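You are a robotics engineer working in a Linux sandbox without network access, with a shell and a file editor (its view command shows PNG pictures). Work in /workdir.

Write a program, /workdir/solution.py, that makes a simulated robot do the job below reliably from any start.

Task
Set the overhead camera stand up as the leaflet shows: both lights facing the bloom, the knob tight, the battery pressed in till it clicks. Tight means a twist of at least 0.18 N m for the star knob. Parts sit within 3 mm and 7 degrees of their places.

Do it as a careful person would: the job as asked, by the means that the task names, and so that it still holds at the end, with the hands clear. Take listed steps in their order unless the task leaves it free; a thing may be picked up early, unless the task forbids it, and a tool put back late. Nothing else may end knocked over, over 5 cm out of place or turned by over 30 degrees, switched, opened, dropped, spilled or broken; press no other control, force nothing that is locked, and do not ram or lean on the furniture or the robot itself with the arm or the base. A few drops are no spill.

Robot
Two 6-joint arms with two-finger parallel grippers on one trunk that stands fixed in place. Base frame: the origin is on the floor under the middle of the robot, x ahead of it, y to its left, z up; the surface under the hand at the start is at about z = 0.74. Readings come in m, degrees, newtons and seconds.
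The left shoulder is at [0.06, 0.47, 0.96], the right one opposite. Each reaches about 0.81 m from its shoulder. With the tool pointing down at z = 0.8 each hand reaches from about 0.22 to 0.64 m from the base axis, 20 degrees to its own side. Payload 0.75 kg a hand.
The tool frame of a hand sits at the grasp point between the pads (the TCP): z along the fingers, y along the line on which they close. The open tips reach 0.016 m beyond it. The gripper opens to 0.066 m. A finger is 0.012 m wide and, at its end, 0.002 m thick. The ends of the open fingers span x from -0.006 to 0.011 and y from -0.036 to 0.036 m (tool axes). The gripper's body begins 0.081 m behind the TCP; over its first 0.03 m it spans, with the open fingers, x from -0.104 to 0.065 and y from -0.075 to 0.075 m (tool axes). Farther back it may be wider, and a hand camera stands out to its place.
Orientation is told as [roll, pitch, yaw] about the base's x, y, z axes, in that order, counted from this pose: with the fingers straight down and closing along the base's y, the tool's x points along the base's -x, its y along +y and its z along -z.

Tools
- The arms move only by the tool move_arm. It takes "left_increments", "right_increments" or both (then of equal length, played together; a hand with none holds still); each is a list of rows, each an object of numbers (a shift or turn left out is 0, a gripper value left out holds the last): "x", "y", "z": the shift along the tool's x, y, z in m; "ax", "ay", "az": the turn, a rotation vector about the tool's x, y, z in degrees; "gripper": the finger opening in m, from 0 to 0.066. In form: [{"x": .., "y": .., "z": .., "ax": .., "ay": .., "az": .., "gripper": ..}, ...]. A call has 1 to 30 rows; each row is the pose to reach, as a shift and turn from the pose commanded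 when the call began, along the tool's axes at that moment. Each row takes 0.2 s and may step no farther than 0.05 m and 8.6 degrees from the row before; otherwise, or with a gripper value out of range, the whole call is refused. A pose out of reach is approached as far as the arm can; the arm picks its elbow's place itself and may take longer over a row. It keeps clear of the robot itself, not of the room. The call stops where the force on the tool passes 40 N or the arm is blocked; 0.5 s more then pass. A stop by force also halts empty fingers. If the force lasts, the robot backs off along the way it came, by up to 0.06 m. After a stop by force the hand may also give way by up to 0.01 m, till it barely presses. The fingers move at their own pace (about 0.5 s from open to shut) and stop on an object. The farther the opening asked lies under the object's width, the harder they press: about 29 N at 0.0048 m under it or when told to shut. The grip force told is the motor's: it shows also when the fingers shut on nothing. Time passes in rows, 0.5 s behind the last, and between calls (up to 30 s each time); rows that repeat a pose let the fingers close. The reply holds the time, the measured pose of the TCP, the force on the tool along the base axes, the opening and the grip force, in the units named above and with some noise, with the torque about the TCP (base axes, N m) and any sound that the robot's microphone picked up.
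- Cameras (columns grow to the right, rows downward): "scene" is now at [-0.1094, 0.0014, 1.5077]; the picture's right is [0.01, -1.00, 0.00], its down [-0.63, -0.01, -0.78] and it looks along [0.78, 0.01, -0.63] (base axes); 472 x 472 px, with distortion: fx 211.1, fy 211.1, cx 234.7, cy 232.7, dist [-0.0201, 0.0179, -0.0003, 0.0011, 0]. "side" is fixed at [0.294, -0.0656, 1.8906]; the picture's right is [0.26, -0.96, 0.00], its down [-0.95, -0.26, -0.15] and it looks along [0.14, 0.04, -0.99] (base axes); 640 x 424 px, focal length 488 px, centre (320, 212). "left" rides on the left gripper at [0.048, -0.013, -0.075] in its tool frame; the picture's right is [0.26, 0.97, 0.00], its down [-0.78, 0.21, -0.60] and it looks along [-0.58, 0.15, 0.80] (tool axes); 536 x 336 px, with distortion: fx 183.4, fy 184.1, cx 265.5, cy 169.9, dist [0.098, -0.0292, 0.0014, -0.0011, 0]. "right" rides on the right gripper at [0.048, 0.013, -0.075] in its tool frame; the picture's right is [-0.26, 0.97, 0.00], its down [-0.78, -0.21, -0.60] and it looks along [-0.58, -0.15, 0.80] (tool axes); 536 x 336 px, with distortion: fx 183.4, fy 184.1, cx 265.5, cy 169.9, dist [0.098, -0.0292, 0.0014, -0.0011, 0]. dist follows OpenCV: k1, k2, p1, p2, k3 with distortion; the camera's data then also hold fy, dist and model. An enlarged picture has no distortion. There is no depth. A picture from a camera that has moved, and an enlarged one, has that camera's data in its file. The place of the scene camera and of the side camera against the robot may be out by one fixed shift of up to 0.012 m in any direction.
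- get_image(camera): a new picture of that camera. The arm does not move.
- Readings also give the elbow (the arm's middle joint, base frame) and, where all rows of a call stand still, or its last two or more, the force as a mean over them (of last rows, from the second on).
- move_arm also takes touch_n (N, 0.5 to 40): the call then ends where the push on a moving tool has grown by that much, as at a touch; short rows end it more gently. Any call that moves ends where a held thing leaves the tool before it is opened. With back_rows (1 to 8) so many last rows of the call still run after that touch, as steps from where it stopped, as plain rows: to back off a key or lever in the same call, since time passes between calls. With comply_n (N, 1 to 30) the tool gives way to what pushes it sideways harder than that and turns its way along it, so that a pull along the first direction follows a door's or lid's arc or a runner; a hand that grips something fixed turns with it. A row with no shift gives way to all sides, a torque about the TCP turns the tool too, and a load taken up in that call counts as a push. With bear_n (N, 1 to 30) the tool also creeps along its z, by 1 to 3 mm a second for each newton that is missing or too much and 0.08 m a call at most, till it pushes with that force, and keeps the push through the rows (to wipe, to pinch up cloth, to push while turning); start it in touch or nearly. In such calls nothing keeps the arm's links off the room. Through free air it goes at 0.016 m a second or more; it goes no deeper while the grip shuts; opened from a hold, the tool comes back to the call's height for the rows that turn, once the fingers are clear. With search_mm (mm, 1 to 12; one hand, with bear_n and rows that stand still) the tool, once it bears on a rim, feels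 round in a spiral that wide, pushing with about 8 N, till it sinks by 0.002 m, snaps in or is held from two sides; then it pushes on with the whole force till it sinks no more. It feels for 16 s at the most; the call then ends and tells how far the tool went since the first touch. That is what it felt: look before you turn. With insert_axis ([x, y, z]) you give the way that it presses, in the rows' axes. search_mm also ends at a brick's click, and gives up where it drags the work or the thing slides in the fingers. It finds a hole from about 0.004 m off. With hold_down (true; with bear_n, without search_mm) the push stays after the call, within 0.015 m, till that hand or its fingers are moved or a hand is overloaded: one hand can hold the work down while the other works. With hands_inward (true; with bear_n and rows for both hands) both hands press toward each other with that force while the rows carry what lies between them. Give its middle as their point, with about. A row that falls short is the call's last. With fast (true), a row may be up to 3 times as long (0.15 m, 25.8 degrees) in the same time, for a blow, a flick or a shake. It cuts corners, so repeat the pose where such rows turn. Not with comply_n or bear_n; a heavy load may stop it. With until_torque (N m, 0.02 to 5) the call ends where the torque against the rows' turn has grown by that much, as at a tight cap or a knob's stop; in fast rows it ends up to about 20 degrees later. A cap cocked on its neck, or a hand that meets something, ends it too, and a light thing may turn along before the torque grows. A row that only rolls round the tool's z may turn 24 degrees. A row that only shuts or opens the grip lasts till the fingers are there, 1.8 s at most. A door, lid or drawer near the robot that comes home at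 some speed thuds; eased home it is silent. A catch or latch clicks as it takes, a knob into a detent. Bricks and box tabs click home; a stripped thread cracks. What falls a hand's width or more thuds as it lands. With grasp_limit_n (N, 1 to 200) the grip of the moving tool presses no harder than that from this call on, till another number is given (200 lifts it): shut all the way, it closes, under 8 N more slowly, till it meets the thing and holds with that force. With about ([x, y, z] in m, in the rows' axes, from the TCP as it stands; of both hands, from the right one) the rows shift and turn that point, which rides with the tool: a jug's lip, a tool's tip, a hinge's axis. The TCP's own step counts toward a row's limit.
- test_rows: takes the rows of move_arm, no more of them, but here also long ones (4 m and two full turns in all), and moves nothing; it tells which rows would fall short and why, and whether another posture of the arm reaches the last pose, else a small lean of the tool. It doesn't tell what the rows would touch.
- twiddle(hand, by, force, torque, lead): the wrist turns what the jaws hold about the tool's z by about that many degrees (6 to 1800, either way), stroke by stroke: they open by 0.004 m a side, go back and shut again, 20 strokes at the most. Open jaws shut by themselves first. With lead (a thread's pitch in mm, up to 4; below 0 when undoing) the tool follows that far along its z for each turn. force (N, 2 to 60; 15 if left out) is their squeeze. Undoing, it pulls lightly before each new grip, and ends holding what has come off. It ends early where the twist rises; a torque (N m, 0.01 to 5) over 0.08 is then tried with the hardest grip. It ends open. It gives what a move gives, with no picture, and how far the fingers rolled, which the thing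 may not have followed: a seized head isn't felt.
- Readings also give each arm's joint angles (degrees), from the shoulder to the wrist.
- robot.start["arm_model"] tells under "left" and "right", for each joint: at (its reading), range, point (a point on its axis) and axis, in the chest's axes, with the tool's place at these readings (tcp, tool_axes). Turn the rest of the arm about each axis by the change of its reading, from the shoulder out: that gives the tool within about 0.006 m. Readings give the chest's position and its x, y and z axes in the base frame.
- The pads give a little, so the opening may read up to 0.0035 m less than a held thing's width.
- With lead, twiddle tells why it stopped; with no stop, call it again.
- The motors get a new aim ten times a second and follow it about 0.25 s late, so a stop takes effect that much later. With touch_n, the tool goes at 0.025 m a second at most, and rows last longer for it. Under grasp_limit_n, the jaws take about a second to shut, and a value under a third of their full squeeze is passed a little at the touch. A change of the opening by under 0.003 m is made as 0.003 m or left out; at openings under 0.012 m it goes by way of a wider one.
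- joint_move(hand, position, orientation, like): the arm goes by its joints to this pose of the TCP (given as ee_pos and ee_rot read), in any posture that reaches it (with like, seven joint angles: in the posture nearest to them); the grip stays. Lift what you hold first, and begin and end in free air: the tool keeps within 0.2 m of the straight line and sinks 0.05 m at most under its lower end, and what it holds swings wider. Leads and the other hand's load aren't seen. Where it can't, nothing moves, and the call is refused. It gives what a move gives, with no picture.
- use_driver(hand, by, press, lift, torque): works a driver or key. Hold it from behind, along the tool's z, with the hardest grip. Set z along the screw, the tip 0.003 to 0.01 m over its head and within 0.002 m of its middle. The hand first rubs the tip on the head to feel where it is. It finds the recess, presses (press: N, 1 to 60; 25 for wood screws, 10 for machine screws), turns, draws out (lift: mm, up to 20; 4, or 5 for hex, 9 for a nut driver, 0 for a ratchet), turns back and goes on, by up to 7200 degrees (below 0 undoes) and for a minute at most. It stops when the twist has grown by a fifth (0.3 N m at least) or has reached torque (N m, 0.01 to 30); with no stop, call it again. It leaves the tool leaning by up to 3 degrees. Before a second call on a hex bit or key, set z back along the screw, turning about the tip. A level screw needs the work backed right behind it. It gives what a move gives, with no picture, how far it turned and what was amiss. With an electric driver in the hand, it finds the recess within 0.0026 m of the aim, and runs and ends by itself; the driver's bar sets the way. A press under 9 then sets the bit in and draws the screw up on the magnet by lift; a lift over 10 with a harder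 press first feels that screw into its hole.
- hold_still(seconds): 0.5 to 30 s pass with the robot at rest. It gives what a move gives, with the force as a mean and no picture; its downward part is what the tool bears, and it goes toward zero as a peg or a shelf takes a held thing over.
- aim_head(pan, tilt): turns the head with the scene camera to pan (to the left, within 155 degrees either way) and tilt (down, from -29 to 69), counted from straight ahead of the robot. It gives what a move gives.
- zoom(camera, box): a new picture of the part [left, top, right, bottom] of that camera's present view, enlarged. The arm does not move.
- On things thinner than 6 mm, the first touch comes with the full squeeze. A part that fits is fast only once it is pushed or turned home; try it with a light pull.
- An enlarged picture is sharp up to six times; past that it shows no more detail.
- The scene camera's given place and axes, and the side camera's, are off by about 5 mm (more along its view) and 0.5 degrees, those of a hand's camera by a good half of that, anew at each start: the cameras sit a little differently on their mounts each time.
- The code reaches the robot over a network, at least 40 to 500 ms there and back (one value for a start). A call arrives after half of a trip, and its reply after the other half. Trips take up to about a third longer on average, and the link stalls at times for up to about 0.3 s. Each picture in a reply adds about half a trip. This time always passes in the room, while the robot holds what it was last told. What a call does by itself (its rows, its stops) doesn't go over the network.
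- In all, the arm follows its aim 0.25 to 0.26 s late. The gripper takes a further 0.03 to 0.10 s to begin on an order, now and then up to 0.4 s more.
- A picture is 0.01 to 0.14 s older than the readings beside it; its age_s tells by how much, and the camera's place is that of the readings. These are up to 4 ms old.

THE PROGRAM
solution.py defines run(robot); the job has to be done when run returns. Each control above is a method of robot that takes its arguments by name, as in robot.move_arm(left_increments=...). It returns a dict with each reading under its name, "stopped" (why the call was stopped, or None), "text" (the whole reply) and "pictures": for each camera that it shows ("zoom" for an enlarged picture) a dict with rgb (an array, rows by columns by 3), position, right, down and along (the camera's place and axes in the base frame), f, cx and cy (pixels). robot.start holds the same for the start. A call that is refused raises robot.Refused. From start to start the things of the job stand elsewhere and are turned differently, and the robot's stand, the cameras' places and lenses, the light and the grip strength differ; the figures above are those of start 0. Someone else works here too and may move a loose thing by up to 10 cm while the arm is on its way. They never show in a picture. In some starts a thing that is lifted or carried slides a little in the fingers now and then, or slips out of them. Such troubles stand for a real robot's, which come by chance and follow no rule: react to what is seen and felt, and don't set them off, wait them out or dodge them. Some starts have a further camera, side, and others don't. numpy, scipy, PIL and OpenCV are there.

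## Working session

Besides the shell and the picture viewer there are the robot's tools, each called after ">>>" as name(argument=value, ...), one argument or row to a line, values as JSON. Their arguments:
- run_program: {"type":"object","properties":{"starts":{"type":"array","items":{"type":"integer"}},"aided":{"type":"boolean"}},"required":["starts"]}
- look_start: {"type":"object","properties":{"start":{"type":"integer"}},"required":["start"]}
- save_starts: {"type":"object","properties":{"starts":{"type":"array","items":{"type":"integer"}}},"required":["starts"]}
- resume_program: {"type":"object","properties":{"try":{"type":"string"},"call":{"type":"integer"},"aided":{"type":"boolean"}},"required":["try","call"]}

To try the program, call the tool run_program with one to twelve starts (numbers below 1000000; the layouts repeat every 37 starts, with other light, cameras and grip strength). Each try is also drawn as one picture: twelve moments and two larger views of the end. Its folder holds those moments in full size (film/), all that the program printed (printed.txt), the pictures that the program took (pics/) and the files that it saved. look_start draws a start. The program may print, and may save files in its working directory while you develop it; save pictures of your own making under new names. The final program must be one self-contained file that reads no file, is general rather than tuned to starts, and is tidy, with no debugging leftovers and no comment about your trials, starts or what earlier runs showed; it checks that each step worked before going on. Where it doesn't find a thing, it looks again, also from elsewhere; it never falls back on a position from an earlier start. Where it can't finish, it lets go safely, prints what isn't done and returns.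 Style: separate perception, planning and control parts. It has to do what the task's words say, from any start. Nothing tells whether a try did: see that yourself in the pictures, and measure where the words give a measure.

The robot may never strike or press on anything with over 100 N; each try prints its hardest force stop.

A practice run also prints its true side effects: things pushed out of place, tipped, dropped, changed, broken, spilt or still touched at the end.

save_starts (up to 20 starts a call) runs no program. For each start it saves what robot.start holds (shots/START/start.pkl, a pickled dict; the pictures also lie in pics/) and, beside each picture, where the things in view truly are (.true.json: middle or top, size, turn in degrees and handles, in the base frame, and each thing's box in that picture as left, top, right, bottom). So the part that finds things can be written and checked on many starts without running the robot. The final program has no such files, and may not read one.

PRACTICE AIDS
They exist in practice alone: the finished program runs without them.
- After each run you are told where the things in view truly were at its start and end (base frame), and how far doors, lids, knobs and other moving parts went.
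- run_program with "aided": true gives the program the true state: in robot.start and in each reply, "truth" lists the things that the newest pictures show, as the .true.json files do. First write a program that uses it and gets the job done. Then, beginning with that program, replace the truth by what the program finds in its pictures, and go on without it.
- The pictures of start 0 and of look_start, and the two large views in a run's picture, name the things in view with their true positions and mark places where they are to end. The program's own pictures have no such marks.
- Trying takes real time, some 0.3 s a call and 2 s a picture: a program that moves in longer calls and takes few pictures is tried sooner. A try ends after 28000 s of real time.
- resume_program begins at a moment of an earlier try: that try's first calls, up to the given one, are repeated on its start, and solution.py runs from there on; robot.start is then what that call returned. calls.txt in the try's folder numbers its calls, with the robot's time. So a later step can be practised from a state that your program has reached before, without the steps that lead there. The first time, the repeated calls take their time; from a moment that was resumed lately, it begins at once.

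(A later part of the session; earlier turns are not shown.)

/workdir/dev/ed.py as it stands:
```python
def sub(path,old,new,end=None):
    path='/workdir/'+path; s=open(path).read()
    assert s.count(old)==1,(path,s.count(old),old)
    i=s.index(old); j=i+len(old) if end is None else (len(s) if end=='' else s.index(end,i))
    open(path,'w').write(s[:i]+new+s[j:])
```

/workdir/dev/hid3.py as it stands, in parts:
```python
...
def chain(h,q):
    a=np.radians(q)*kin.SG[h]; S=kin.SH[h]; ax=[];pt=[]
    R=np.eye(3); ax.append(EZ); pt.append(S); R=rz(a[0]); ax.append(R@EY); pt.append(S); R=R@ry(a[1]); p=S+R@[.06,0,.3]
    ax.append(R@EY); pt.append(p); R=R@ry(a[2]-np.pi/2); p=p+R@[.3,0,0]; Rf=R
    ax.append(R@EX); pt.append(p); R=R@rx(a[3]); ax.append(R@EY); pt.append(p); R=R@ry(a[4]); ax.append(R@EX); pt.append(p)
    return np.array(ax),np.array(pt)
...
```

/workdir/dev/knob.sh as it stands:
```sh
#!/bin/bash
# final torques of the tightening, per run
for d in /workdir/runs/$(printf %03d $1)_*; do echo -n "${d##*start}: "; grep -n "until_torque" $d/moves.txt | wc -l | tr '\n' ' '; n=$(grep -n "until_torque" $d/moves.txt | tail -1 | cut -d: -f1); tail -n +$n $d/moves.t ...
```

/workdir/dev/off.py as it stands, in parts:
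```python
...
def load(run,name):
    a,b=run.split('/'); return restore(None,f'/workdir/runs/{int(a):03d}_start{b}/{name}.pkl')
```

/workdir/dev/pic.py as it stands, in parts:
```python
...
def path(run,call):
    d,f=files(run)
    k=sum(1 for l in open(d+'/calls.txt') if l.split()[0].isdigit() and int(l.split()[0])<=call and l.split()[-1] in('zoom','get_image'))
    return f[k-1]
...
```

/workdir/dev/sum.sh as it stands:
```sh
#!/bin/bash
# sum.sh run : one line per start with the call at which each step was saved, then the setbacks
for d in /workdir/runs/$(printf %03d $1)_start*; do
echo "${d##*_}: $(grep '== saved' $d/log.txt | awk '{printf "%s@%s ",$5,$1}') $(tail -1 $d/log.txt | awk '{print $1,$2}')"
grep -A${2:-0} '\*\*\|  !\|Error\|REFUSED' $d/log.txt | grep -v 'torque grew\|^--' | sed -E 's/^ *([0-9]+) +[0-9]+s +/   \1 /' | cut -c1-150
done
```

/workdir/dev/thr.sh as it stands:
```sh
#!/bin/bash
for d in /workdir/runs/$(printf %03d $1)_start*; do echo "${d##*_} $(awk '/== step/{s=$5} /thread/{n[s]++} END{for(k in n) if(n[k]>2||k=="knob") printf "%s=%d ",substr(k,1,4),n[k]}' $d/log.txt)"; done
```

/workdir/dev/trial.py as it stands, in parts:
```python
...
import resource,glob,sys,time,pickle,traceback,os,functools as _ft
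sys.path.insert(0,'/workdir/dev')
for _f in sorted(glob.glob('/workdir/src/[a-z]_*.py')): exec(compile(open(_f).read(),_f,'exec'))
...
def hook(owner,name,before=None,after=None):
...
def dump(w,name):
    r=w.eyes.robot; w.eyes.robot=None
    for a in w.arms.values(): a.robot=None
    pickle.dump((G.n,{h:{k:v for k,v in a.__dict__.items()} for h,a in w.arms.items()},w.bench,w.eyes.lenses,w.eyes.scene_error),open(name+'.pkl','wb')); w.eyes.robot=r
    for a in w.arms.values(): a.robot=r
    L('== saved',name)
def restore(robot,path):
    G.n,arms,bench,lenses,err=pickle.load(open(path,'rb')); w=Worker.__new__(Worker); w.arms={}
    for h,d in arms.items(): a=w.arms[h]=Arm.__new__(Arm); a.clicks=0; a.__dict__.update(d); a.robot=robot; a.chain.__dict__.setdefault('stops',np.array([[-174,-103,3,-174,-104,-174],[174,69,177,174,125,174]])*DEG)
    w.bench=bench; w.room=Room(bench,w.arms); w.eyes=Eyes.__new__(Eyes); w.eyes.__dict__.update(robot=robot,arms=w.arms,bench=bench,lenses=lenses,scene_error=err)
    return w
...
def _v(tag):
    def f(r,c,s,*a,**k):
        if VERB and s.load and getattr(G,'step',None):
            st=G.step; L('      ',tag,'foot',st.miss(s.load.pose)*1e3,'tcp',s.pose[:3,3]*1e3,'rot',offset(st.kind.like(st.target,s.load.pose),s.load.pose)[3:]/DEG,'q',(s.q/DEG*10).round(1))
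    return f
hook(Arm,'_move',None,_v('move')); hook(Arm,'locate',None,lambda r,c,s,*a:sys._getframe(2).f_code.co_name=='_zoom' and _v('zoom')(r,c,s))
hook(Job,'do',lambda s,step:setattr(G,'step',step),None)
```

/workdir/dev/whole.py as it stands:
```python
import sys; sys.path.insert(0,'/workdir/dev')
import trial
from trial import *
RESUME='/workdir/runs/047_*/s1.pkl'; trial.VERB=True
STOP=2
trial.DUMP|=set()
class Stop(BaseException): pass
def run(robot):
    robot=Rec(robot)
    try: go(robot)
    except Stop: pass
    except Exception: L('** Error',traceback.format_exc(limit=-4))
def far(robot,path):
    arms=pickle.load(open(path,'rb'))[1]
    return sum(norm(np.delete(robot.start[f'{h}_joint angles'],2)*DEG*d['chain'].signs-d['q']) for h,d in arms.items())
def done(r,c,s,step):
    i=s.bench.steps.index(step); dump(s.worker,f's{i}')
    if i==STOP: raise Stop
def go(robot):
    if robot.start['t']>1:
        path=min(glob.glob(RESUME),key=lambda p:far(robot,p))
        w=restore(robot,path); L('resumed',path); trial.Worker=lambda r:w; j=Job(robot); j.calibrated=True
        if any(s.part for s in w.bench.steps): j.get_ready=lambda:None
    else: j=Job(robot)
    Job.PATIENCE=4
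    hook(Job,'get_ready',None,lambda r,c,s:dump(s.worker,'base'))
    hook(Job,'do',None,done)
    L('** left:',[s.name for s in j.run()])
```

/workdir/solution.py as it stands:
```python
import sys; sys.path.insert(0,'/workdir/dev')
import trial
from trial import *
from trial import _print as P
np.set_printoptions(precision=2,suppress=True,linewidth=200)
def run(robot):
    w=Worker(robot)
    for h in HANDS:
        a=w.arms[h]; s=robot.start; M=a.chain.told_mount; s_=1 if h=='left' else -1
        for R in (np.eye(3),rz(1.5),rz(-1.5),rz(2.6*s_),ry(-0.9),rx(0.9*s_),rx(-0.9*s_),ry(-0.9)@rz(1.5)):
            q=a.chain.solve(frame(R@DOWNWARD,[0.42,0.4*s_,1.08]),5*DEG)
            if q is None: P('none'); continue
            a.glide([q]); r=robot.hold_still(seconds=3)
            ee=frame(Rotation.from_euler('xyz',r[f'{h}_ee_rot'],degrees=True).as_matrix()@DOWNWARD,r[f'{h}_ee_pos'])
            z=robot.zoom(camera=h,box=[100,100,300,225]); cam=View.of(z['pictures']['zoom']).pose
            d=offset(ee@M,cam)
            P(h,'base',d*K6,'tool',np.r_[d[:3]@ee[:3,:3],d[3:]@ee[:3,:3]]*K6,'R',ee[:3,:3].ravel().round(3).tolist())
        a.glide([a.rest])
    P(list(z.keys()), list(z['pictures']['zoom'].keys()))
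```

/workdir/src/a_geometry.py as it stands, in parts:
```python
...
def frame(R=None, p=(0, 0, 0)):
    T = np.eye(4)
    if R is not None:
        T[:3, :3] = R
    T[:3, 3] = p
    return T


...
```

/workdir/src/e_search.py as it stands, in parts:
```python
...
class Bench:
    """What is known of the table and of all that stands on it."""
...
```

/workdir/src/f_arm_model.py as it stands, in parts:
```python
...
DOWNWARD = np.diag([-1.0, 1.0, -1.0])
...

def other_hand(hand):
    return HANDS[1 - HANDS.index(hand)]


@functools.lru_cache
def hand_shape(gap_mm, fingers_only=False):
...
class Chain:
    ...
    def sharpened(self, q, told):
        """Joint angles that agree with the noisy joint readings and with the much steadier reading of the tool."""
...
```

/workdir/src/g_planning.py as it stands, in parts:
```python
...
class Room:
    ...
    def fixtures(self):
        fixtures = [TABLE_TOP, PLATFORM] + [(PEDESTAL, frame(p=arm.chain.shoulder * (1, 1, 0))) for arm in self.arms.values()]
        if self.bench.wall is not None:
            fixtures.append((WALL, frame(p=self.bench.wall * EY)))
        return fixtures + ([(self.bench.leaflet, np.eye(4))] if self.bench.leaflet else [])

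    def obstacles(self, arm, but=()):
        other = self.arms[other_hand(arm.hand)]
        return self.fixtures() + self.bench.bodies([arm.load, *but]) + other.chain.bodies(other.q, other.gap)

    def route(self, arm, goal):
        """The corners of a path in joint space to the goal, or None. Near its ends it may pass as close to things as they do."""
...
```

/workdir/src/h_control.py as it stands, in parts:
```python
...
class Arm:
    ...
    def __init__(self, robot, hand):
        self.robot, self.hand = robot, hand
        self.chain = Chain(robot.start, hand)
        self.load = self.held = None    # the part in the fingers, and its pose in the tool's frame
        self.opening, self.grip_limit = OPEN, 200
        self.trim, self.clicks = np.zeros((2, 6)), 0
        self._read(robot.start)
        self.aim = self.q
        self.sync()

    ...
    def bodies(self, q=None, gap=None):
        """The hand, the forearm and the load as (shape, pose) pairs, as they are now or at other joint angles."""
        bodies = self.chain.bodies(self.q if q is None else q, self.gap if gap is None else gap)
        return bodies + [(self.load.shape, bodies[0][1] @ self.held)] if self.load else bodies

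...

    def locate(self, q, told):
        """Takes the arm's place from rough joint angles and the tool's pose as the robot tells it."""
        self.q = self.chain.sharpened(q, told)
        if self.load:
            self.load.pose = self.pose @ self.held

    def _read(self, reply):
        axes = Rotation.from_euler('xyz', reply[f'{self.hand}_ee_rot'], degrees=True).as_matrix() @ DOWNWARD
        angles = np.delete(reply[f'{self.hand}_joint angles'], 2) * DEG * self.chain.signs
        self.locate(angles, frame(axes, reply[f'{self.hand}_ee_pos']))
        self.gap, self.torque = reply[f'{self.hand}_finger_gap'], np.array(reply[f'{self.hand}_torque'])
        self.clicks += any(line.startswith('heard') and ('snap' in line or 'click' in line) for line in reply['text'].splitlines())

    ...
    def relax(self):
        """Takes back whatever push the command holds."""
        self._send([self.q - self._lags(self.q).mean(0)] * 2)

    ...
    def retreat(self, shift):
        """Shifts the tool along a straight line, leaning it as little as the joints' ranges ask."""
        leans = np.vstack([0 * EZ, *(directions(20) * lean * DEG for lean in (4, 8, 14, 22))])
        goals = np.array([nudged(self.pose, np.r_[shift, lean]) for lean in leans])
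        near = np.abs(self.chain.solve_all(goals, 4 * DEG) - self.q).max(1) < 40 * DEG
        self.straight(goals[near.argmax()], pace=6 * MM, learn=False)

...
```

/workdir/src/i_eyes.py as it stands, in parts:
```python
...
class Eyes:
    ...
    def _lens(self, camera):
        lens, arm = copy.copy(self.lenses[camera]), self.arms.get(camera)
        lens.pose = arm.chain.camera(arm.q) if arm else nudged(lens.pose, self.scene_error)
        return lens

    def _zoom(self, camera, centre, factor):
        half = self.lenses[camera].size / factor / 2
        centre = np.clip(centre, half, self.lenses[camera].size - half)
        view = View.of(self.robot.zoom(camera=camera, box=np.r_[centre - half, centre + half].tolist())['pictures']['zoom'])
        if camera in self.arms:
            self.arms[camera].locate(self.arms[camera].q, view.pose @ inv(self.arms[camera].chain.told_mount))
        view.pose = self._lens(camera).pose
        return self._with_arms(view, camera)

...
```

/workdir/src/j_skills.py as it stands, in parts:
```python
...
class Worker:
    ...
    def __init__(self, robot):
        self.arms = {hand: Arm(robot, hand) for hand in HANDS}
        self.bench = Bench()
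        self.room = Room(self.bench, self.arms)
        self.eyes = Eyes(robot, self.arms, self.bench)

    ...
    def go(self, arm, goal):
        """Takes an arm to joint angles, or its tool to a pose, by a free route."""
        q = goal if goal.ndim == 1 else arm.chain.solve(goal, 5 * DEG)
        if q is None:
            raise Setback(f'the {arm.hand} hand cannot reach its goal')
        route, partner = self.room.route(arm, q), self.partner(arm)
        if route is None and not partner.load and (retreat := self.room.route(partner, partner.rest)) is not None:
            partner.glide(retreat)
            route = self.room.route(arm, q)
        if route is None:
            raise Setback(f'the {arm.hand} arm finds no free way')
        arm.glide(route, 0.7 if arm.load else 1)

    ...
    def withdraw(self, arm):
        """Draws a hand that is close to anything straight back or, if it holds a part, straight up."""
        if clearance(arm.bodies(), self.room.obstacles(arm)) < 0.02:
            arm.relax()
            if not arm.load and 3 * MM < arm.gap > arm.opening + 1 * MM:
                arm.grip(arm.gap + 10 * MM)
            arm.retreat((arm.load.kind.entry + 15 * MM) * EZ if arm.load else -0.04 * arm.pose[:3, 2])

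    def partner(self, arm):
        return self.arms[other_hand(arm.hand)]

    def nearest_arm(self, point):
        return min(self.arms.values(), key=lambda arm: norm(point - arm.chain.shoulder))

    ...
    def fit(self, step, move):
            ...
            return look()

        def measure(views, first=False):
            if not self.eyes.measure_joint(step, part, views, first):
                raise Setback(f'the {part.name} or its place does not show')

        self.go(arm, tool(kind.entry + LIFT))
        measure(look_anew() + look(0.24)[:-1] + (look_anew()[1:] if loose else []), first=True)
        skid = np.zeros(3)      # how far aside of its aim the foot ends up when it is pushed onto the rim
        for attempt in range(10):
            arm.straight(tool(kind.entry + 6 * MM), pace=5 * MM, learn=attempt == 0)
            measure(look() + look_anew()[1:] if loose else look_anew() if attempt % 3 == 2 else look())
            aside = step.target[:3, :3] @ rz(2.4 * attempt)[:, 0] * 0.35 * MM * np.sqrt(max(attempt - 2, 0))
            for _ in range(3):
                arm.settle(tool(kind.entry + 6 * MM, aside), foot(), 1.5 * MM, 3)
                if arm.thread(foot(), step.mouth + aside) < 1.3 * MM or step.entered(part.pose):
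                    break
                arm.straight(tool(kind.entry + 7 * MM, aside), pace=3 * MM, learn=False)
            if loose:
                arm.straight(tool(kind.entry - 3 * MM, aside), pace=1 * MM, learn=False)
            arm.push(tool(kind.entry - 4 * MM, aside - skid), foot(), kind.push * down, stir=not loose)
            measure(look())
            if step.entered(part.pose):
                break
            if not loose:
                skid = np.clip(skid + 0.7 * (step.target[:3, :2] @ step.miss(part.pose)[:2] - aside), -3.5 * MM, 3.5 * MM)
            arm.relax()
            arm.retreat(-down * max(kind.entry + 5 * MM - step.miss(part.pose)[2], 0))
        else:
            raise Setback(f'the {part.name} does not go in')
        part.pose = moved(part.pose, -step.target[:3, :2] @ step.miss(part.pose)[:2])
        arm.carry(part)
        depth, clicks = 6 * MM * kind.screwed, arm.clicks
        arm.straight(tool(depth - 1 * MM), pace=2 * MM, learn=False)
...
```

>>> run_program(
  starts=[228],
  aided=true,
)

```text
start 228: the program ran to its end; ended at 160 s after 55 calls; force stops 0; side effects: none; picture: runs/052_start228/film.png
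truly, at the start (base frame, m): camera stand base middle [0.554, 0.052, 0.762], turned 102.0 degrees; turntable plinth middle [0.364, 0.359, 0.768], turned -85.0 degrees; sample bloom middle [0.356, 0.444, 0.769], turned -85.0 degrees; mini panel light middle [0.609, -0.381, 0.748], turned 174.0 degrees; mini panel light middle [0.335, -0.164, 0.766], turned 110.0 degrees; square column middle [0.54, 0.41, 0.845], turned -85.0 degrees; boom arm middle [0.374, 0.573, 0.768], turned 119.0 degrees; counterweight middle [0.632, 0.344, 0.757], turned -91.0 degrees; cube camera middle [0.306, -0.29, 0.763], turned 16.0 degrees; microphone middle [0.43, -0.376, 0.75], turned 82.0 degrees; star knob middle [0.493, 0.344, 0.771], turned 64.0 degrees; camera battery middle [0.304, -0.356, 0.747], turned 125.0 degrees; camera gear board middle [0.467, -0.225, 0.753], turned -88.0 degrees; stand parts board middle [0.457, 0.443, 0.764], turned -85.0 degrees
truly, at the end (base frame, m): camera stand base middle [0.554, 0.052, 0.762], turned 102.0 degrees; turntable plinth middle [0.364, 0.359, 0.768], turned -85.0 degrees; sample bloom middle [0.356, 0.444, 0.769], turned -85.0 degrees; mini panel light middle [0.609, -0.381, 0.748], turned 174.0 degrees; mini panel light middle [0.335, -0.164, 0.766], turned 110.0 degrees; square column middle [0.54, 0.41, 0.845], turned -85.0 degrees; boom arm middle [0.374, 0.573, 0.768], turned 119.0 degrees; counterweight middle [0.632, 0.344, 0.757], turned -91.0 degrees; cube camera middle [0.306, -0.29, 0.763], turned 16.0 degrees; microphone middle [0.43, -0.376, 0.75], turned 82.0 degrees; star knob middle [0.493, 0.344, 0.771], turned 64.0 degrees; camera battery middle [0.304, -0.356, 0.747], turned 125.0 degrees
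5  0.01  0.1   0.07 -0.04] R [-0.068, -0.998, 0.003, -0.998, 0.068, -0.004, 0.003, -0.003, -1.0]
left base [ 0.81  1.16  0.04  0.05 -0.02  0.02] tool [ 1.1   0.89 -0.04 -0.03  0.04 -0.02] R [-0.066, 0.998, 0.002, 0.998, 0.066, 0.002, 0.002, 0.002, -1.0]
left base [ 1.95 -0.37  0.02 -0.07 -0.15 -0.06] tool [ 1.87 -0.68 -0.01  0.02  0.17  0.06] R [0.861, -0.509, 0.004, -0.509, -0.861, -0.0, 0.003, -0.002, -1.0]
left base [-0.24 -0.31 -0.91  0.05  0.02  0.04] tool [ 0.86 -0.31  0.39 -0.07  0.02  0.01] R [-0.632, -0.001, 0.775, 0.001, 1.0, 0.002, -0.775, 0.002, -0.632]
left base [ 0.14 -0.66 -0.41 -0.    0.02  0.06] tool [-0.14 -0.73 -0.25  0.    0.06 -0.03] R [-1.0, 0.003, 0.007, 0.007, 0.627, 0.779, -0.002, 0.779, -0.627]
left base [ 0.1   0.58 -0.13 -0.   -0.02 -0.03] tool [-0.1   0.46 -0.37  0.    0.02  0.03] R [-1.0, 0.0, 0.002, -0.002, 0.627, -0.779, -0.002, -0.779, -0.627]
left base [ 0.56 -1.02 -0.25 -0.   -0.01 -0.09] tool [ 1.01 -0.23  0.59  0.01  0.07  0.06] R [-0.044, -0.627, 0.778, -0.997, 0.071, 0.001, -0.056, -0.776, -0.628]
right base [ 0.13 -0.24 -0.09  0.05  0.05  0.04] tool [-0.13 -0.24  0.09 -0.05  0.05 -0.04] R [-1.0, -0.002, -0.002, -0.002, 1.0, -0.003, 0.002, -0.003, -1.0]
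right base [ 0.8   0.78 -0.13 -0.04 -0.04  0.04] tool [-0.84 -0.74  0.13  0.04  0.03 -0.04] R [-0.078, -0.997, 0.011, -0.997, 0.078, 0.001, -0.002, -0.01, -1.0]
right base [-0.84  0.78 -0.02  0.03 -0.01 -0.01] tool [ 0.84 -0.78  0.03 -0.01  0.03  0.01] R [-0.073, 0.997, -0.009, 0.997, 0.073, 0.001, 0.002, -0.009, -1.0]
right base [-0.82  1.56  0.01  0.04 -0.16  0.  ] tool [ 0.1  -1.76 -0.02 -0.05  0.16 -0.  ] R [0.857, 0.515, 0.003, 0.515, -0.857, -0.002, 0.002, 0.003, -1.0]
right base [ 0.03 -0.09 -0.26  0.07  0.    0.07] tool [ 0.18 -0.09  0.19 -0.1   0.    0.01] R [-0.627, -0.0, 0.779, -0.004, 1.0, -0.003, -0.779, -0.005, -0.627]
right base [ 0.23  0.1   0.49 -0.02 -0.09 -0.06] tool [-0.23 -0.32 -0.39  0.02 -0.01  0.11] R [-1.0, -0.002, 0.008, -0.007, 0.628, -0.778, -0.003, -0.778, -0.628]
right base [-0.21  0.53 -0.41 -0.03  0.03  0.09] tool [ 0.21  0.01  0.66  0.03  0.09 -0.03] R [-1.0, 0.006, 0.002, 0.005, 0.628, 0.778, 0.003, 0.778, -0.628]
right base [ 0.48  1.04  0.7  -0.04 -0.04  0.01] tool [-1.09 -0.77 -0.07  0.04  0.02 -0.03] R [-0.045, -0.627, 0.778, -0.998, 0.068, -0.003, -0.051, -0.776, -0.629]
['stopped', 'text', '2.70 times; it has an f, cx and cy of its own', 'truth', 'pictures'] ['position', 'right', 'down', 'along', 'f', 'cx', 'cy', 'age_s', 'rgb']
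```

```bash
cd /workdir; grep -n "partner\|other_hand\|told_mount\|locate(" src/*.py | cut -c1-150; python3 - <<'EOF'
import sys,re; sys.path.insert(0,'/workdir/dev')
from ed import sub
sub('src/j_skills.py','''        skid = np.zeros(3)      # how far aside of its aim the foot ends up when it is pushed onto the rim
''','')
sub('src/j_skills.py','aside - skid','aside')
sub('src/j_skills.py','''            if not loose:
                skid =''','','''            arm.relax()
            arm.retreat(-down''')
sub('src/j_skills.py','''    def partner(self, arm):''','','    def nearest_arm')
s=open('src/j_skills.py').read().replace('self.partner(arm)','arm.partner'); open('src/j_skills.py','w').write(s)
sub('src/j_skills.py','''        self.bench = Bench()
''','''        self.arms['left'].partner, self.arms['right'].partner = self.arms['right'], self.arms['left']
        self.bench = Bench()
''')
sub('src/j_skills.py','''        route, partner = self.room.route(arm, q), arm.partner
''','''        route, partner = self.room.route(arm, q), arm.partner
''')
sub('src/g_planning.py','''        other = self.arms[other_hand(arm.hand)]
        return self.fixtures() + self.bench.bodies([arm.load, *but]) + other.chain.bodies(other.q, other.gap)
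''','''        return self.fixtures() + self.bench.bodies([arm.load, *but]) + arm.partner.chain.bodies(arm.partner.q, arm.partner.gap)
''')
sub('src/f_arm_model.py','''def other_hand(hand):''','','@functools.lru_cache')
sub('src/i_eyes.py','''        if camera in self.arms:
            self.arms[camera].locate(''','','        view.pose = self._lens(camera).pose')
sub('src/h_control.py','''    def locate(self, q, told):''','''    def _note(self, reply):
        axes = Rotation.from_euler('xyz', reply[f'{self.hand}_ee_rot'], degrees=True).as_matrix() @ DOWNWARD
        angles = np.delete(reply[f'{self.hand}_joint angles'], 2) * DEG * self.chain.signs
        self.q = self.chain.sharpened(angles, frame(axes, reply[f'{self.hand}_ee_pos']))
        self.gap, self.torque = reply[f'{self.hand}_finger_gap'], np.array(reply[f'{self.hand}_torque'])
        if self.load:
            self.load.pose = self.pose @ self.held

    def _read(self, reply):
        """Takes in a reply. It tells of the other arm as well, which creeps while it waits."""
        for arm in filter(None, (self, self.partner)):
            arm._note(reply)
''','''        self.clicks += any(''')
sub('src/h_control.py','''        self.robot, self.hand = robot, hand
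''','''        self.robot, self.hand, self.partner = robot, hand, None
''')
sub('dev/trial.py',"""; hook(Arm,'locate',None,lambda r,c,s,*a:sys._getframe(2).f_code.co_name=='_zoom' and _v('zoom')(r,c,s))""",'')
sub('dev/trial.py',"{k:v for k,v in a.__dict__.items()}","{k:v for k,v in a.__dict__.items() if k!='partner'}")
sub('dev/trial.py',"    w.bench=bench; w.room","    w.arms['left'].partner,w.arms['right'].partner=w.arms['right'],w.arms['left']\n    w.bench=bench; w.room")
EOF
sed -i "s#^RESUME=.*#RESUME='/workdir/runs/053_*/*.pkl'#; s/^STOP=.*/STOP=None/" dev/whole.py; cp dev/whole.py solution.py; python3 -c "
import sys; sys.path.insert(0,'dev'); import trial"; sed -n '/def fit/,/def seated/p' src/j_skills.py | sed -n 22,42p
```

```text
src/f_arm_model.py:15:def other_hand(hand):
src/f_arm_model.py:54:        self.told_mount = inv(tool) @ View.of(start['pictures'][hand]).pose
src/f_arm_model.py:60:        self.mount = self.told_mount @ nudged(np.eye(4), errors[6:12])
src/g_planning.py:34:        other = self.arms[other_hand(arm.hand)]
src/h_control.py:42:    def locate(self, q, told):
src/h_control.py:51:        self.locate(angles, frame(axes, reply[f'{self.hand}_ee_pos']))
src/i_eyes.py:31:            self.arms[camera].locate(self.arms[camera].q, view.pose @ inv(self.arms[camera].chain.told_mount))
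src/j_skills.py:23:        route, partner = self.room.route(arm, q), self.partner(arm)
src/j_skills.py:24:        if route is None and not partner.load and (retreat := self.room.route(partner, partner.rest)) is not None:
src/j_skills.py:25:            partner.glide(retreat)
src/j_skills.py:53:    def partner(self, arm):
src/j_skills.py:54:        return self.arms[other_hand(arm.hand)]
src/j_skills.py:82:        self.park(self.partner(arm))
src/j_skills.py:115:            self.park(self.partner(arm))
src/j_skills.py:127:        self.park(self.partner(arm))
src/j_skills.py:180:        observer, kind = self.partner(arm), step.kind
src/j_skills.py:284:        self.park(self.partner(arm))

        self.go(arm, tool(kind.entry + LIFT))
        measure(look_anew() + look(0.24)[:-1] + (look_anew()[1:] if loose else []), first=True)
        for attempt in range(10):
            arm.straight(tool(kind.entry + 6 * MM), pace=5 * MM, learn=attempt == 0)
            measure(look() + look_anew()[1:] if loose else look_anew() if attempt % 3 == 2 else look())
            aside = step.target[:3, :3] @ rz(2.4 * attempt)[:, 0] * 0.35 * MM * np.sqrt(max(attempt - 2, 0))
            for _ in range(3):
                arm.settle(tool(kind.entry + 6 * MM, aside), foot(), 1.5 * MM, 3)
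                if arm.thread(foot(), step.mouth + aside) < 1.3 * MM or step.entered(part.pose):
                    break
                arm.straight(tool(kind.entry + 7 * MM, aside), pace=3 * MM, learn=False)
            if loose:
                arm.straight(tool(kind.entry - 3 * MM, aside), pace=1 * MM, learn=False)
            arm.push(tool(kind.entry - 4 * MM, aside), foot(), kind.push * down, stir=not loose)
            measure(look())
            if step.entered(part.pose):
                break
            arm.relax()
            arm.retreat(-down * max(kind.entry + 5 * MM - step.miss(part.pose)[2], 0))
        else:
```

>>> run_program(
  starts=[238,239,240,241,242,243,244,245],
  aided=true,
)

```text
start 238: the program ran to its end; ended at 2021 s after 945 calls; force stops 0; side effects: none; picture: runs/053_start238/film.png
truly, at the start (base frame, m): camera stand base middle [0.55, 0.086, 0.762], turned -92.0 degrees; turntable plinth middle [0.348, 0.377, 0.768], turned -96.0 degrees; sample bloom middle [0.358, 0.462, 0.769], turned -96.0 degrees; mini panel light middle [0.551, -0.184, 0.791], turned -93.0 degrees; mini panel light middle [0.481, -0.403, 0.748], turned -93.0 degrees; square column middle [0.531, 0.392, 0.845], turned -96.0 degrees; boom arm middle [0.463, 0.52, 0.772], turned -96.0 degrees; counterweight middle [0.423, 0.369, 0.768], turned -96.0 degrees; cube camera middle [0.306, -0.228, 0.763], turned 6.0 degrees; microphone middle [0.383, -0.412, 0.75], turned 38.0 degrees; star knob middle [0.506, 0.33, 0.771], turned 32.0 degrees; camera battery middle [0.38, -0.304, 0.765], turned 12.0 degrees; camera gear board middle [0.478, -0.24, 0.753], turned -93.0 degrees; stand parts board middle [0.456, 0.441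, 0.764], turned -96.0 degrees
truly, at the end (base frame, m): camera stand base middle [0.371, 0.0, 0.762], turned -10.0 degrees; turntable plinth middle [0.364, -0.039, 0.76], turned 106.0 degrees; sample bloom middle [0.364, -0.039, 0.781], turned -51.0 degrees; mini panel light middle [0.458, -0.057, 0.799], turned 169.0 degrees; mini panel light middle [0.27, -0.023, 0.799], turned -11.0 degrees; square column middle [0.382, 0.062, 0.837], turned -10.0 degrees; boom arm middle [0.377, 0.034, 0.914], turned -11.0 degrees; counterweight middle [0.392, 0.116, 0.923], turned -125.0 degrees; cube camera middle [0.362, -0.043, 0.919], turned -11.0 degrees; microphone middle [0.373, 0.009, 0.93], turned 92.0 degrees; star knob middle [0.382, 0.061, 0.926], turned 61.0 degrees; camera battery middle [0.362, -0.043, 0.942], turned 170.0 degrees

start 239: the program ran to its end; ended at 2123 s after 1176 calls; force stops 0; side effects: none; picture: runs/053_start239/film.png
truly, at the start (base frame, m): camera stand base middle [0.567, -0.044, 0.762], turned -167.0 degrees; turntable plinth middle [0.408, 0.222, 0.768], turned -85.0 degrees; sample bloom middle [0.401, 0.307, 0.769], turned -85.0 degrees; mini panel light middle [0.613, -0.248, 0.791], turned -87.0 degrees; mini panel light middle [0.376, -0.425, 0.748], turned 85.0 degrees; square column middle [0.585, 0.272, 0.845], turned -85.0 degrees; boom arm middle [0.426, 0.453, 0.767], turned 141.0 degrees; counterweight middle [0.525, 0.199, 0.768], turned 84.0 degrees; cube camera middle [0.481, -0.509, 0.763], turned -11.0 degrees; microphone middle [0.614, -0.496, 0.75], turned -61.0 degrees; star knob middle [0.498, 0.327, 0.771], turned -47.0 degrees; camera battery middle [0.52, -0.259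, 0.765], turned 99.0 degrees; stand parts board middle [0.501, 0.305, 0.764], turned -85.0 degrees; camera gear board middle [0.546, -0.312, 0.753], turned -87.0 degrees
truly, at the end (base frame, m): camera stand base middle [0.397, 0.005, 0.762], turned -8.0 degrees; turntable plinth middle [0.393, -0.035, 0.76], turned -147.0 degrees; sample bloom middle [0.393, -0.035, 0.781], turned -58.0 degrees; mini panel light middle [0.486, -0.048, 0.799], turned 172.0 degrees; mini panel light middle [0.298, -0.021, 0.799], turned -8.0 degrees; square column middle [0.406, 0.068, 0.837], turned -98.0 degrees; boom arm middle [0.402, 0.04, 0.914], turned -8.0 degrees; counterweight middle [0.415, 0.122, 0.923], turned 68.0 degrees; cube camera middle [0.391, -0.038, 0.919], turned -8.0 degrees; microphone middle [0.398, 0.015, 0.93], turned 61.0 degrees; star knob middle [0.406, 0.066, 0.926], turned 2.0 degrees; camera battery middle [0.391, -0.038, 0.942], turned 172.0 degrees

start 240: the program ran to its end; ended at 2082 s after 917 calls; force stops 0; side effects: none; picture: runs/053_start240/film.png
truly, at the start (base frame, m): camera stand base middle [0.442, 0.006, 0.762], turned -102.0 degrees; turntable plinth middle [0.303, 0.228, 0.768], turned -88.0 degrees; sample bloom middle [0.3, 0.313, 0.769], turned -88.0 degrees; mini panel light middle [0.484, -0.452, 0.748], turned -151.0 degrees; mini panel light middle [0.217, -0.208, 0.787], turned -134.0 degrees; square column middle [0.482, 0.269, 0.845], turned -88.0 degrees; boom arm middle [0.395, 0.386, 0.772], turned -88.0 degrees; counterweight middle [0.378, 0.231, 0.768], turned -88.0 degrees; cube camera middle [0.37, -0.278, 0.767], turned -80.0 degrees; microphone middle [0.381,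 -0.403, 0.777], turned -80.0 degrees; star knob middle [0.403, 0.29, 0.771], turned -72.0 degrees; camera battery middle [0.333, -0.5, 0.747], turned -85.0 degrees; camera gear board middle [0.443, -0.321, 0.753], turned -80.0 degrees; stand parts board middle [0.4, 0.306, 0.764], turned -88.0 degrees; camera stand leaflet middle [0.783, -0.336, 0.873], turned -79.0 degrees
truly, at the end (base frame, m): camera stand base middle [0.355, -0.014, 0.762], turned -14.0 degrees; turntable plinth middle [0.345, -0.053, 0.76], turned 165.0 degrees; sample bloom middle [0.344, -0.052, 0.781], turned 6.0 degrees; mini panel light middle [0.437, -0.077, 0.799], turned 166.0 degrees; mini panel light middle [0.253, -0.029, 0.799], turned -14.0 degrees; square column middle [0.371, 0.048, 0.837], turned -14.0 degrees; boom arm middle [0.363, 0.02, 0.914], turned -15.0 degrees; counterweight middle [0.385, 0.1, 0.923], turned -115.0 degrees; cube camera middle [0.344, -0.055, 0.919], turned -15.0 degrees; microphone middle [0.357, -0.004, 0.93], turned -151.0 degrees; star knob middle [0.371, 0.046, 0.926], turned 58.0 degrees; camera battery middle [0.344, -0.055, 0.942], turned 164.0 degrees

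start 241: the program ran to its end; ended at 1507 s after 786 calls; force stops 0; side effects: none; picture: runs/053_start241/film.png
truly, at the start (base frame, m): camera stand base middle [0.471, 0.102, 0.762], turned 18.0 degrees; turntable plinth middle [0.355, 0.315, 0.768], turned -90.0 degrees; sample bloom middle [0.355, 0.4, 0.769], turned -90.0 degrees; mini panel light middle [0.548, -0.147, 0.791], turned -89.0 degrees; mini panel light middle [0.48, -0.4, 0.748], turned -48.0 degrees; square column middle [0.535, 0.35, 0.845], turned -90.0 degrees; boom arm middle [0.452, 0.47, 0.772], turned -90.0 degrees; counterweight middle [0.478, 0.535, 0.75], turned -81.0 degrees; cube camera middle [0.306, -0.164, 0.763], turned 84.0 degrees; microphone middle [0.365, -0.42, 0.75], turned -165.0 degrees; star knob middle [0.413, 0.537, 0.753], turned 57.0 degrees; camera battery middle [0.388, -0.231, 0.765], turned 45.0 degrees; stand parts board middle [0.455, 0.39, 0.764], turned -90.0 degrees; camera gear board middle [0.479, -0.208, 0.753], turned -89.0 degrees
truly, at the end (base frame, m): camera stand base middle [0.371, 0.004, 0.762], turned -14.0 degrees; turntable plinth middle [0.361, -0.034, 0.76], turned 11.0 degrees; sample bloom middle [0.362, -0.034, 0.781], turned -29.0 degrees; mini panel light middle [0.454, -0.057, 0.799], turned 166.0 degrees; mini panel light middle [0.269, -0.012, 0.799], turned -14.0 degrees; square column middle [0.386, 0.066, 0.837], turned -14.0 degrees; boom arm middle [0.379, 0.038, 0.914], turned -15.0 degrees; counterweight middle [0.401, 0.119, 0.923], turned 156.0 degrees; cube camera middle [0.358, -0.037, 0.919], turned 164.0 degrees; microphone middle [0.372, 0.014, 0.93], turned 66.0 degrees; star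 knob middle [0.386, 0.064, 0.926], turned 55.0 degrees; camera battery middle [0.358, -0.037, 0.942], turned 164.0 degrees

start 242: the program ran to its end; ended at 1562 s after 785 calls; force stops 0; side effects: none; picture: runs/053_start242/film.png
truly, at the start (base frame, m): camera stand base middle [0.54, -0.001, 0.762], turned 34.0 degrees; turntable plinth middle [0.402, 0.28, 0.768], turned -95.0 degrees; sample bloom middle [0.409, 0.365, 0.769], turned -95.0 degrees; mini panel light middle [0.479, -0.409, 0.766], turned 88.0 degrees; mini panel light middle [0.395, -0.232, 0.772], turned 136.0 degrees; square column middle [0.584, 0.301, 0.845], turned -95.0 degrees; boom arm middle [0.477, 0.478, 0.77], turned -120.0 degrees; counterweight middle [0.674, 0.315, 0.757], turned -89.0 degrees; cube camera middle [0.565, -0.427, 0.765], turned -22.0 degrees; microphone middle [0.356, -0.335, 0.75], turned -176.0 degrees; star knob middle [0.498, 0.244, 0.771], turned -40.0 degrees; camera battery middle [0.45, -0.304, 0.765], turned -111.0 degrees; camera gear board middle [0.521, -0.296, 0.753], turned -91.0 degrees; stand parts board middle [0.508, 0.347, 0.764], turned -95.0 degrees
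truly, at the end (base frame, m): camera stand base middle [0.405, 0.006, 0.762], turned -6.0 degrees; turntable plinth middle [0.401, -0.034, 0.76], turned -59.0 degrees; sample bloom middle [0.401, -0.034, 0.781], turned -50.0 degrees; mini panel light middle [0.306, -0.023, 0.799], turned -6.0 degrees; mini panel light middle [0.494, -0.044, 0.799], turned 173.0 degrees; square column middle [0.412, 0.069, 0.837], turned -6.0 degrees; boom arm middle [0.408, 0.041, 0.914], turned -8.0 degrees; counterweight middle [0.42, 0.123, 0.923], turned 46.0 degrees; cube camera middle [0.397, -0.036, 0.919], turned -7.0 degrees; microphone middle [0.404, 0.016, 0.93], turned 90.0 degrees; star knob middle [0.411, 0.068, 0.926], turned 2.0 degrees; camera battery middle [0.397, -0.036, 0.942], turned 173.0 degrees

start 243: the program ran to its end; ended at 1704 s after 855 calls; force stops 0; side effects: none; picture: runs/053_start243/film.png
truly, at the start (base frame, m): camera stand base middle [0.566, -0.016, 0.762], turned -64.0 degrees; turntable plinth middle [0.411, 0.22, 0.768], turned -83.0 degrees; sample bloom middle [0.402, 0.305, 0.769], turned -83.0 degrees; mini panel light middle [0.451, -0.317, 0.766], turned 95.0 degrees; mini panel light middle [0.55, -0.524, 0.748], turned 49.0 degrees; square column middle [0.586, 0.276, 0.845], turned -83.0 degrees; boom arm middle [0.49, 0.386, 0.772], turned -83.0 degrees; counterweight middle [0.587, 0.216, 0.768], turned 92.0 degrees; cube camera middle [0.367, -0.268, 0.765], turned -2.0 degrees; microphone middle [0.353, -0.334, 0.75], turned -161.0 degrees; star knob middle [0.462, 0.441, 0.753], turned -160.0 degrees; camera battery middle [0.466, -0.379, 0.765], turned 2.0 degrees; camera gear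 board middle [0.515, -0.331, 0.753], turned -88.0 degrees; stand parts board middle [0.502, 0.306, 0.764], turned -83.0 degrees
truly, at the end (base frame, m): camera stand base middle [0.39, -0.004, 0.762], turned -9.0 degrees; turntable plinth middle [0.384, -0.043, 0.76], turned -149.0 degrees; sample bloom middle [0.384, -0.044, 0.781], turned -66.0 degrees; mini panel light middle [0.477, -0.058, 0.799], turned 171.0 degrees; mini panel light middle [0.29, -0.029, 0.799], turned -9.0 degrees; square column middle [0.4, 0.059, 0.837], turned -9.0 degrees; boom arm middle [0.395, 0.031, 0.914], turned -10.0 degrees; counterweight middle [0.41, 0.113, 0.923], turned 71.0 degrees; cube camera middle [0.381, -0.046, 0.919], turned -10.0 degrees; microphone middle [0.39, 0.006, 0.93], turned 159.0 degrees; star knob middle [0.399, 0.057, 0.926], turned -59.0 degrees; camera battery middle [0.381, -0.046, 0.942], turned 171.0 degrees

start 244: the program ran to its end; ended at 1723 s after 829 calls; force stops 0; side effects: none; picture: runs/053_start244/film.png
truly, at the start (base frame, m): camera stand base middle [0.505, -0.02, 0.762], turned 3.0 degrees; turntable plinth middle [0.349, 0.22, 0.768], turned -96.0 degrees; sample bloom middle [0.358, 0.304, 0.769], turned -96.0 degrees; mini panel light middle [0.525, -0.29, 0.791], turned -90.0 degrees; mini panel light middle [0.523, -0.493, 0.748], turned -156.0 degrees; square column middle [0.532, 0.234, 0.845], turned -96.0 degrees; boom arm middle [0.439, 0.404, 0.772], turned 60.0 degrees; counterweight middle [0.599, 0.169, 0.759], turned -48.0 degrees; cube camera middle [0.424, -0.514, 0.763], turned -100.0 degrees; microphone middle [0.336, -0.49, 0.75], turned -102.0 degrees; star knob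 middle [0.418, 0.299, 0.771], turned 101.0 degrees; camera battery middle [0.279, -0.295, 0.747], turned 19.0 degrees; camera gear board middle [0.455, -0.35, 0.753], turned -90.0 degrees; stand parts board middle [0.457, 0.283, 0.764], turned -96.0 degrees; blue linen napkin middle [0.627, -0.61, 0.76], its own corners [[0.614, -0.612, 0.741], [0.555, -0.666, 0.741], [0.644, -0.642, 0.787], [0.743, -0.587, 0.741]], 16% lying open; camera stand leaflet middle [0.838, -0.33, 0.873], turned -90.0 degrees
truly, at the end (base frame, m): camera stand base middle [0.364, -0.016, 0.762], turned -10.0 degrees; turntable plinth middle [0.358, -0.055, 0.76], turned -169.0 degrees; sample bloom middle [0.358, -0.055, 0.781], turned 141.0 degrees; mini panel light middle [0.451, -0.071, 0.799], turned 170.0 degrees; mini panel light middle [0.264, -0.039, 0.799], turned -10.0 degrees; square column middle [0.375, 0.047, 0.837], turned -10.0 degrees; boom arm middle [0.37, 0.019, 0.914], turned -10.0 degrees; counterweight middle [0.384, 0.101, 0.923], turned -31.0 degrees; cube camera middle [0.356, -0.058, 0.919], turned -10.0 degrees; microphone middle [0.365, -0.006, 0.93], turned 84.0 degrees; star knob middle [0.375, 0.046, 0.926], turned 179.0 degrees; camera battery middle [0.356, -0.058, 0.942], turned -10.0 degrees

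start 245: the program ran to its end; ended at 1733 s after 902 calls; force stops 0; side effects: none; picture: runs/053_start245/film.png
truly, at the start (base frame, m): camera stand base middle [0.474, -0.018, 0.762], turned 15.0 degrees; turntable plinth middle [0.305, 0.215, 0.768], turned -90.0 degrees; sample bloom middle [0.305, 0.3, 0.769], turned -90.0 degrees; mini panel light middle [0.412, -0.489, 0.756], turned 90.0 degrees; mini panel light middle [0.563, -0.443, 0.748], turned -102.0 degrees; square column middle [0.485, 0.25, 0.845], turned -90.0 degrees; boom arm middle [0.464, 0.415, 0.771], turned -1.0 degrees; counterweight middle [0.406, 0.205, 0.768], turned -122.0 degrees; cube camera middle [0.334, -0.285, 0.767], turned -90.0 degrees; microphone middle [0.262, -0.509, 0.75], turned 178.0 degrees; star knob middle [0.318, 0.433, 0.755], turned -177.0 degrees; camera battery middle [0.406, -0.403, 0.765], turned 72.0 degrees; camera gear board middle [0.4, -0.339, 0.753], turned -90.0 degrees; stand parts board middle [0.405, 0.29, 0.764], turned -90.0 degrees; camera stand leaflet middle [0.754, -0.333, 0.873], turned -96.0 degrees; blue linen napkin middle [0.577, -0.61, 0.76], its own corners [[0.564, -0.612, 0.741], [0.505, -0.666, 0.741], [0.594, -0.642, 0.787], [0.693, -0.587, 0.741]], 16% lying open
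truly, at the end (base frame, m): camera stand base middle [0.367, -0.004, 0.762], turned -14.0 degrees; turntable plinth middle [0.357, -0.042, 0.76], turned -179.0 degrees; sample bloom middle [0.357, -0.042, 0.781], turned 9.0 degrees; mini panel light middle [0.45, -0.065, 0.799], turned 167.0 degrees; mini panel light middle [0.265, -0.021, 0.799], turned -14.0 degrees; square column middle [0.382, 0.058, 0.837], turned -14.0 degrees; boom arm middle [0.375, 0.03, 0.914], turned -15.0 degrees; counterweight middle [0.395, 0.111, 0.923], turned -99.0 degrees; cube camera middle [0.354, -0.044, 0.919], turned 166.0 degrees; microphone middle [0.368, 0.006, 0.93], turned 46.0 degrees; star knob middle [0.381, 0.057, 0.926], turned -127.0 degrees; camera battery middle [0.354, -0.045, 0.942], turned 165.0 degrees
```

```bash
cd /workdir; dev/sum.sh 53 | grep -v 'heard: snap\|inspect.*True' | cut -c1-190; dev/thr.sh 53; for r in 050 053; do echo $r threads $(cat runs/${r}_*/log.txt | grep -c " thread "); grep -h calibrated runs/${r}_*/log.txt | sed 's/.*final//' | tr ' ' '\n' | awk 'NF{s+=$1;n++}END{print "cal mean",s/n}'; done; dev/knob.sh 53
```

```text
start238: base@177 s0@237 s1@309 s2@356 s3@434 s4@496 s5@612 s6@741 s7@786 s8@831 s9@880 s10@929  945 1084s
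   945 ** left: []
start239: base@249 s0@299 s1@362 s2@409 s3@486 s4@613 s5@855 s6@963 s7@1013 s8@1057 s9@1102 s10@1151  1176 1181s
   536 ** Setback: the column is not in its place.
   562 ** inspect column False
   623 ** Setback: the boom is not where it was.
   737 ** Setback: the boom is not in its place.
   761 ** inspect boom False
   1176 ** left: []
start240: base@155 s0@210 s1@273 s2@393 s3@489 s4@542 s5@588 s6@717 s7@764 s8@808 s9@852 s10@899  917 1087s
   597 ** Setback: the knob is not where it was.
   917 ** left: []
start241: base@129 s0@179 s1@244 s2@312 s3@365 s4@416 s5@485 s6@589 s7@633 s8@676 s9@723 s10@768  786 886s
   786 ** left: []
start242: base@113 s0@155 s1@222 s2@283 s3@328 s4@380 s5@468 s6@579 s7@624 s8@675 s9@722 s10@769  785 884s
   785 ** left: []
start243: base@162 s0@209 s1@272 s2@329 s3@406 s4@452 s5@538 s6@646 s7@688 s8@735 s9@776 s10@823  855 943s
   121 ** Setback: the base is not where it was.
   855 ** left: []
start244: base@125 s0@169 s1@232 s2@279 s3@349 s4@403 s5@483 s6@594 s7@638 s8@682 s9@749 s10@801  829 958s
   829 ** left: []
start245: base@121 s0@162 s1@224 s2@323 s3@377 s4@424 s5@500 s6@697 s7@743 s8@789 s9@837 s10@883  902 985s
   902 ** left: []
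start238 boom=6 knob=1 
start239 boom=8 knob=1 
start240 knob=1 
start241 ligh=5 knob=1 
start242 ligh=3 boom=3 knob=1 
start243 boom=3 knob=1 
start244 boom=3 knob=1 
start245 boom=3 knob=3 
050 threads 142
cal mean 0.565948
053 threads 121
cal mean 0.450862
238: 7 0.03 0.01 0.2 0.17 0.32 0.27 0.31 0.35 0.38 0.09 0.0 
239: 7 -0.03 0.04 0.02 0.2 0.33 0.33 0.38 0.07 
240: 7 0.01 -0.01 0.03 0.24 0.27 0.29 0.36 0.08 0.01 0.05 
241: 7 -0.01 0.01 0.04 0.22 0.32 0.28 0.3 0.28 0.34 0.41 0.08 0.0 
242: 7 0.01 0.0 0.01 0.19 0.34 0.34 0.35 0.4 0.11 -0.02 
243: 7 -0.03 0.05 0.07 0.17 0.33 0.38 0.1 0.03 0.0 -0.01 -0.03 
244: 7 -0.01 0.04 0.21 0.23 0.27 0.27 0.31 0.34 0.33 0.38 0.1 0.02 
245: 8 -0.03 0.07 0.22 0.02 0.13 0.08 0.14 0.15 0.17 0.18 0.26 0.33 0.35 0.35 0.39 0.07 
```

```bash
cd /workdir; ls; ls src dev; wc -l src/*.py; cat dev/build.sh; ls runs | tail -5
```

```text
dev
pics
runs
shots
solution.py
src
start0
tab.py
dev:
__pycache__
build.sh
collect.py
colstat.py
core.py
data.py
ed.py
exp.py
fitdims.py
fr.py
fr2.py
hid.py
hid2.py
hid3.py
ins.sh
kin.py
knob.sh
lg.sh
mini.py
mont.py
off.py
param_models.py
pic.py
rec.py
rect.py
show.py
sum.sh
t_cal0.py
t_cal1.py
t_cal2.py
t_cal3.py
t_dbg.py
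t_find.py
t_fing.py
t_knob.py
t_lag.py
t_look.py
t_plan.py
t_route.py
t_settle.py
t_slab.py
thr.sh
trial.py
whole.py

src:
a_geometry.py
b_shapes.py
c_kit.py
d_vision.py
e_search.py
f_arm_model.py
g_planning.py
h_control.py
i_eyes.py
j_skills.py
k_job.py
   137 src/a_geometry.py
   237 src/b_shapes.py
   284 src/c_kit.py
   262 src/d_vision.py
   387 src/e_search.py
   195 src/f_arm_model.py
   416 src/g_planning.py
   231 src/h_control.py
   153 src/i_eyes.py
   319 src/j_skills.py
   201 src/k_job.py
  2822 total
#!/bin/bash
cd /workdir; cat src/[a-z]_*.py > solution.py; python3 -c "import solution" && wc -l solution.py
053_start241
053_start242
053_start243
053_start244
053_start245
```

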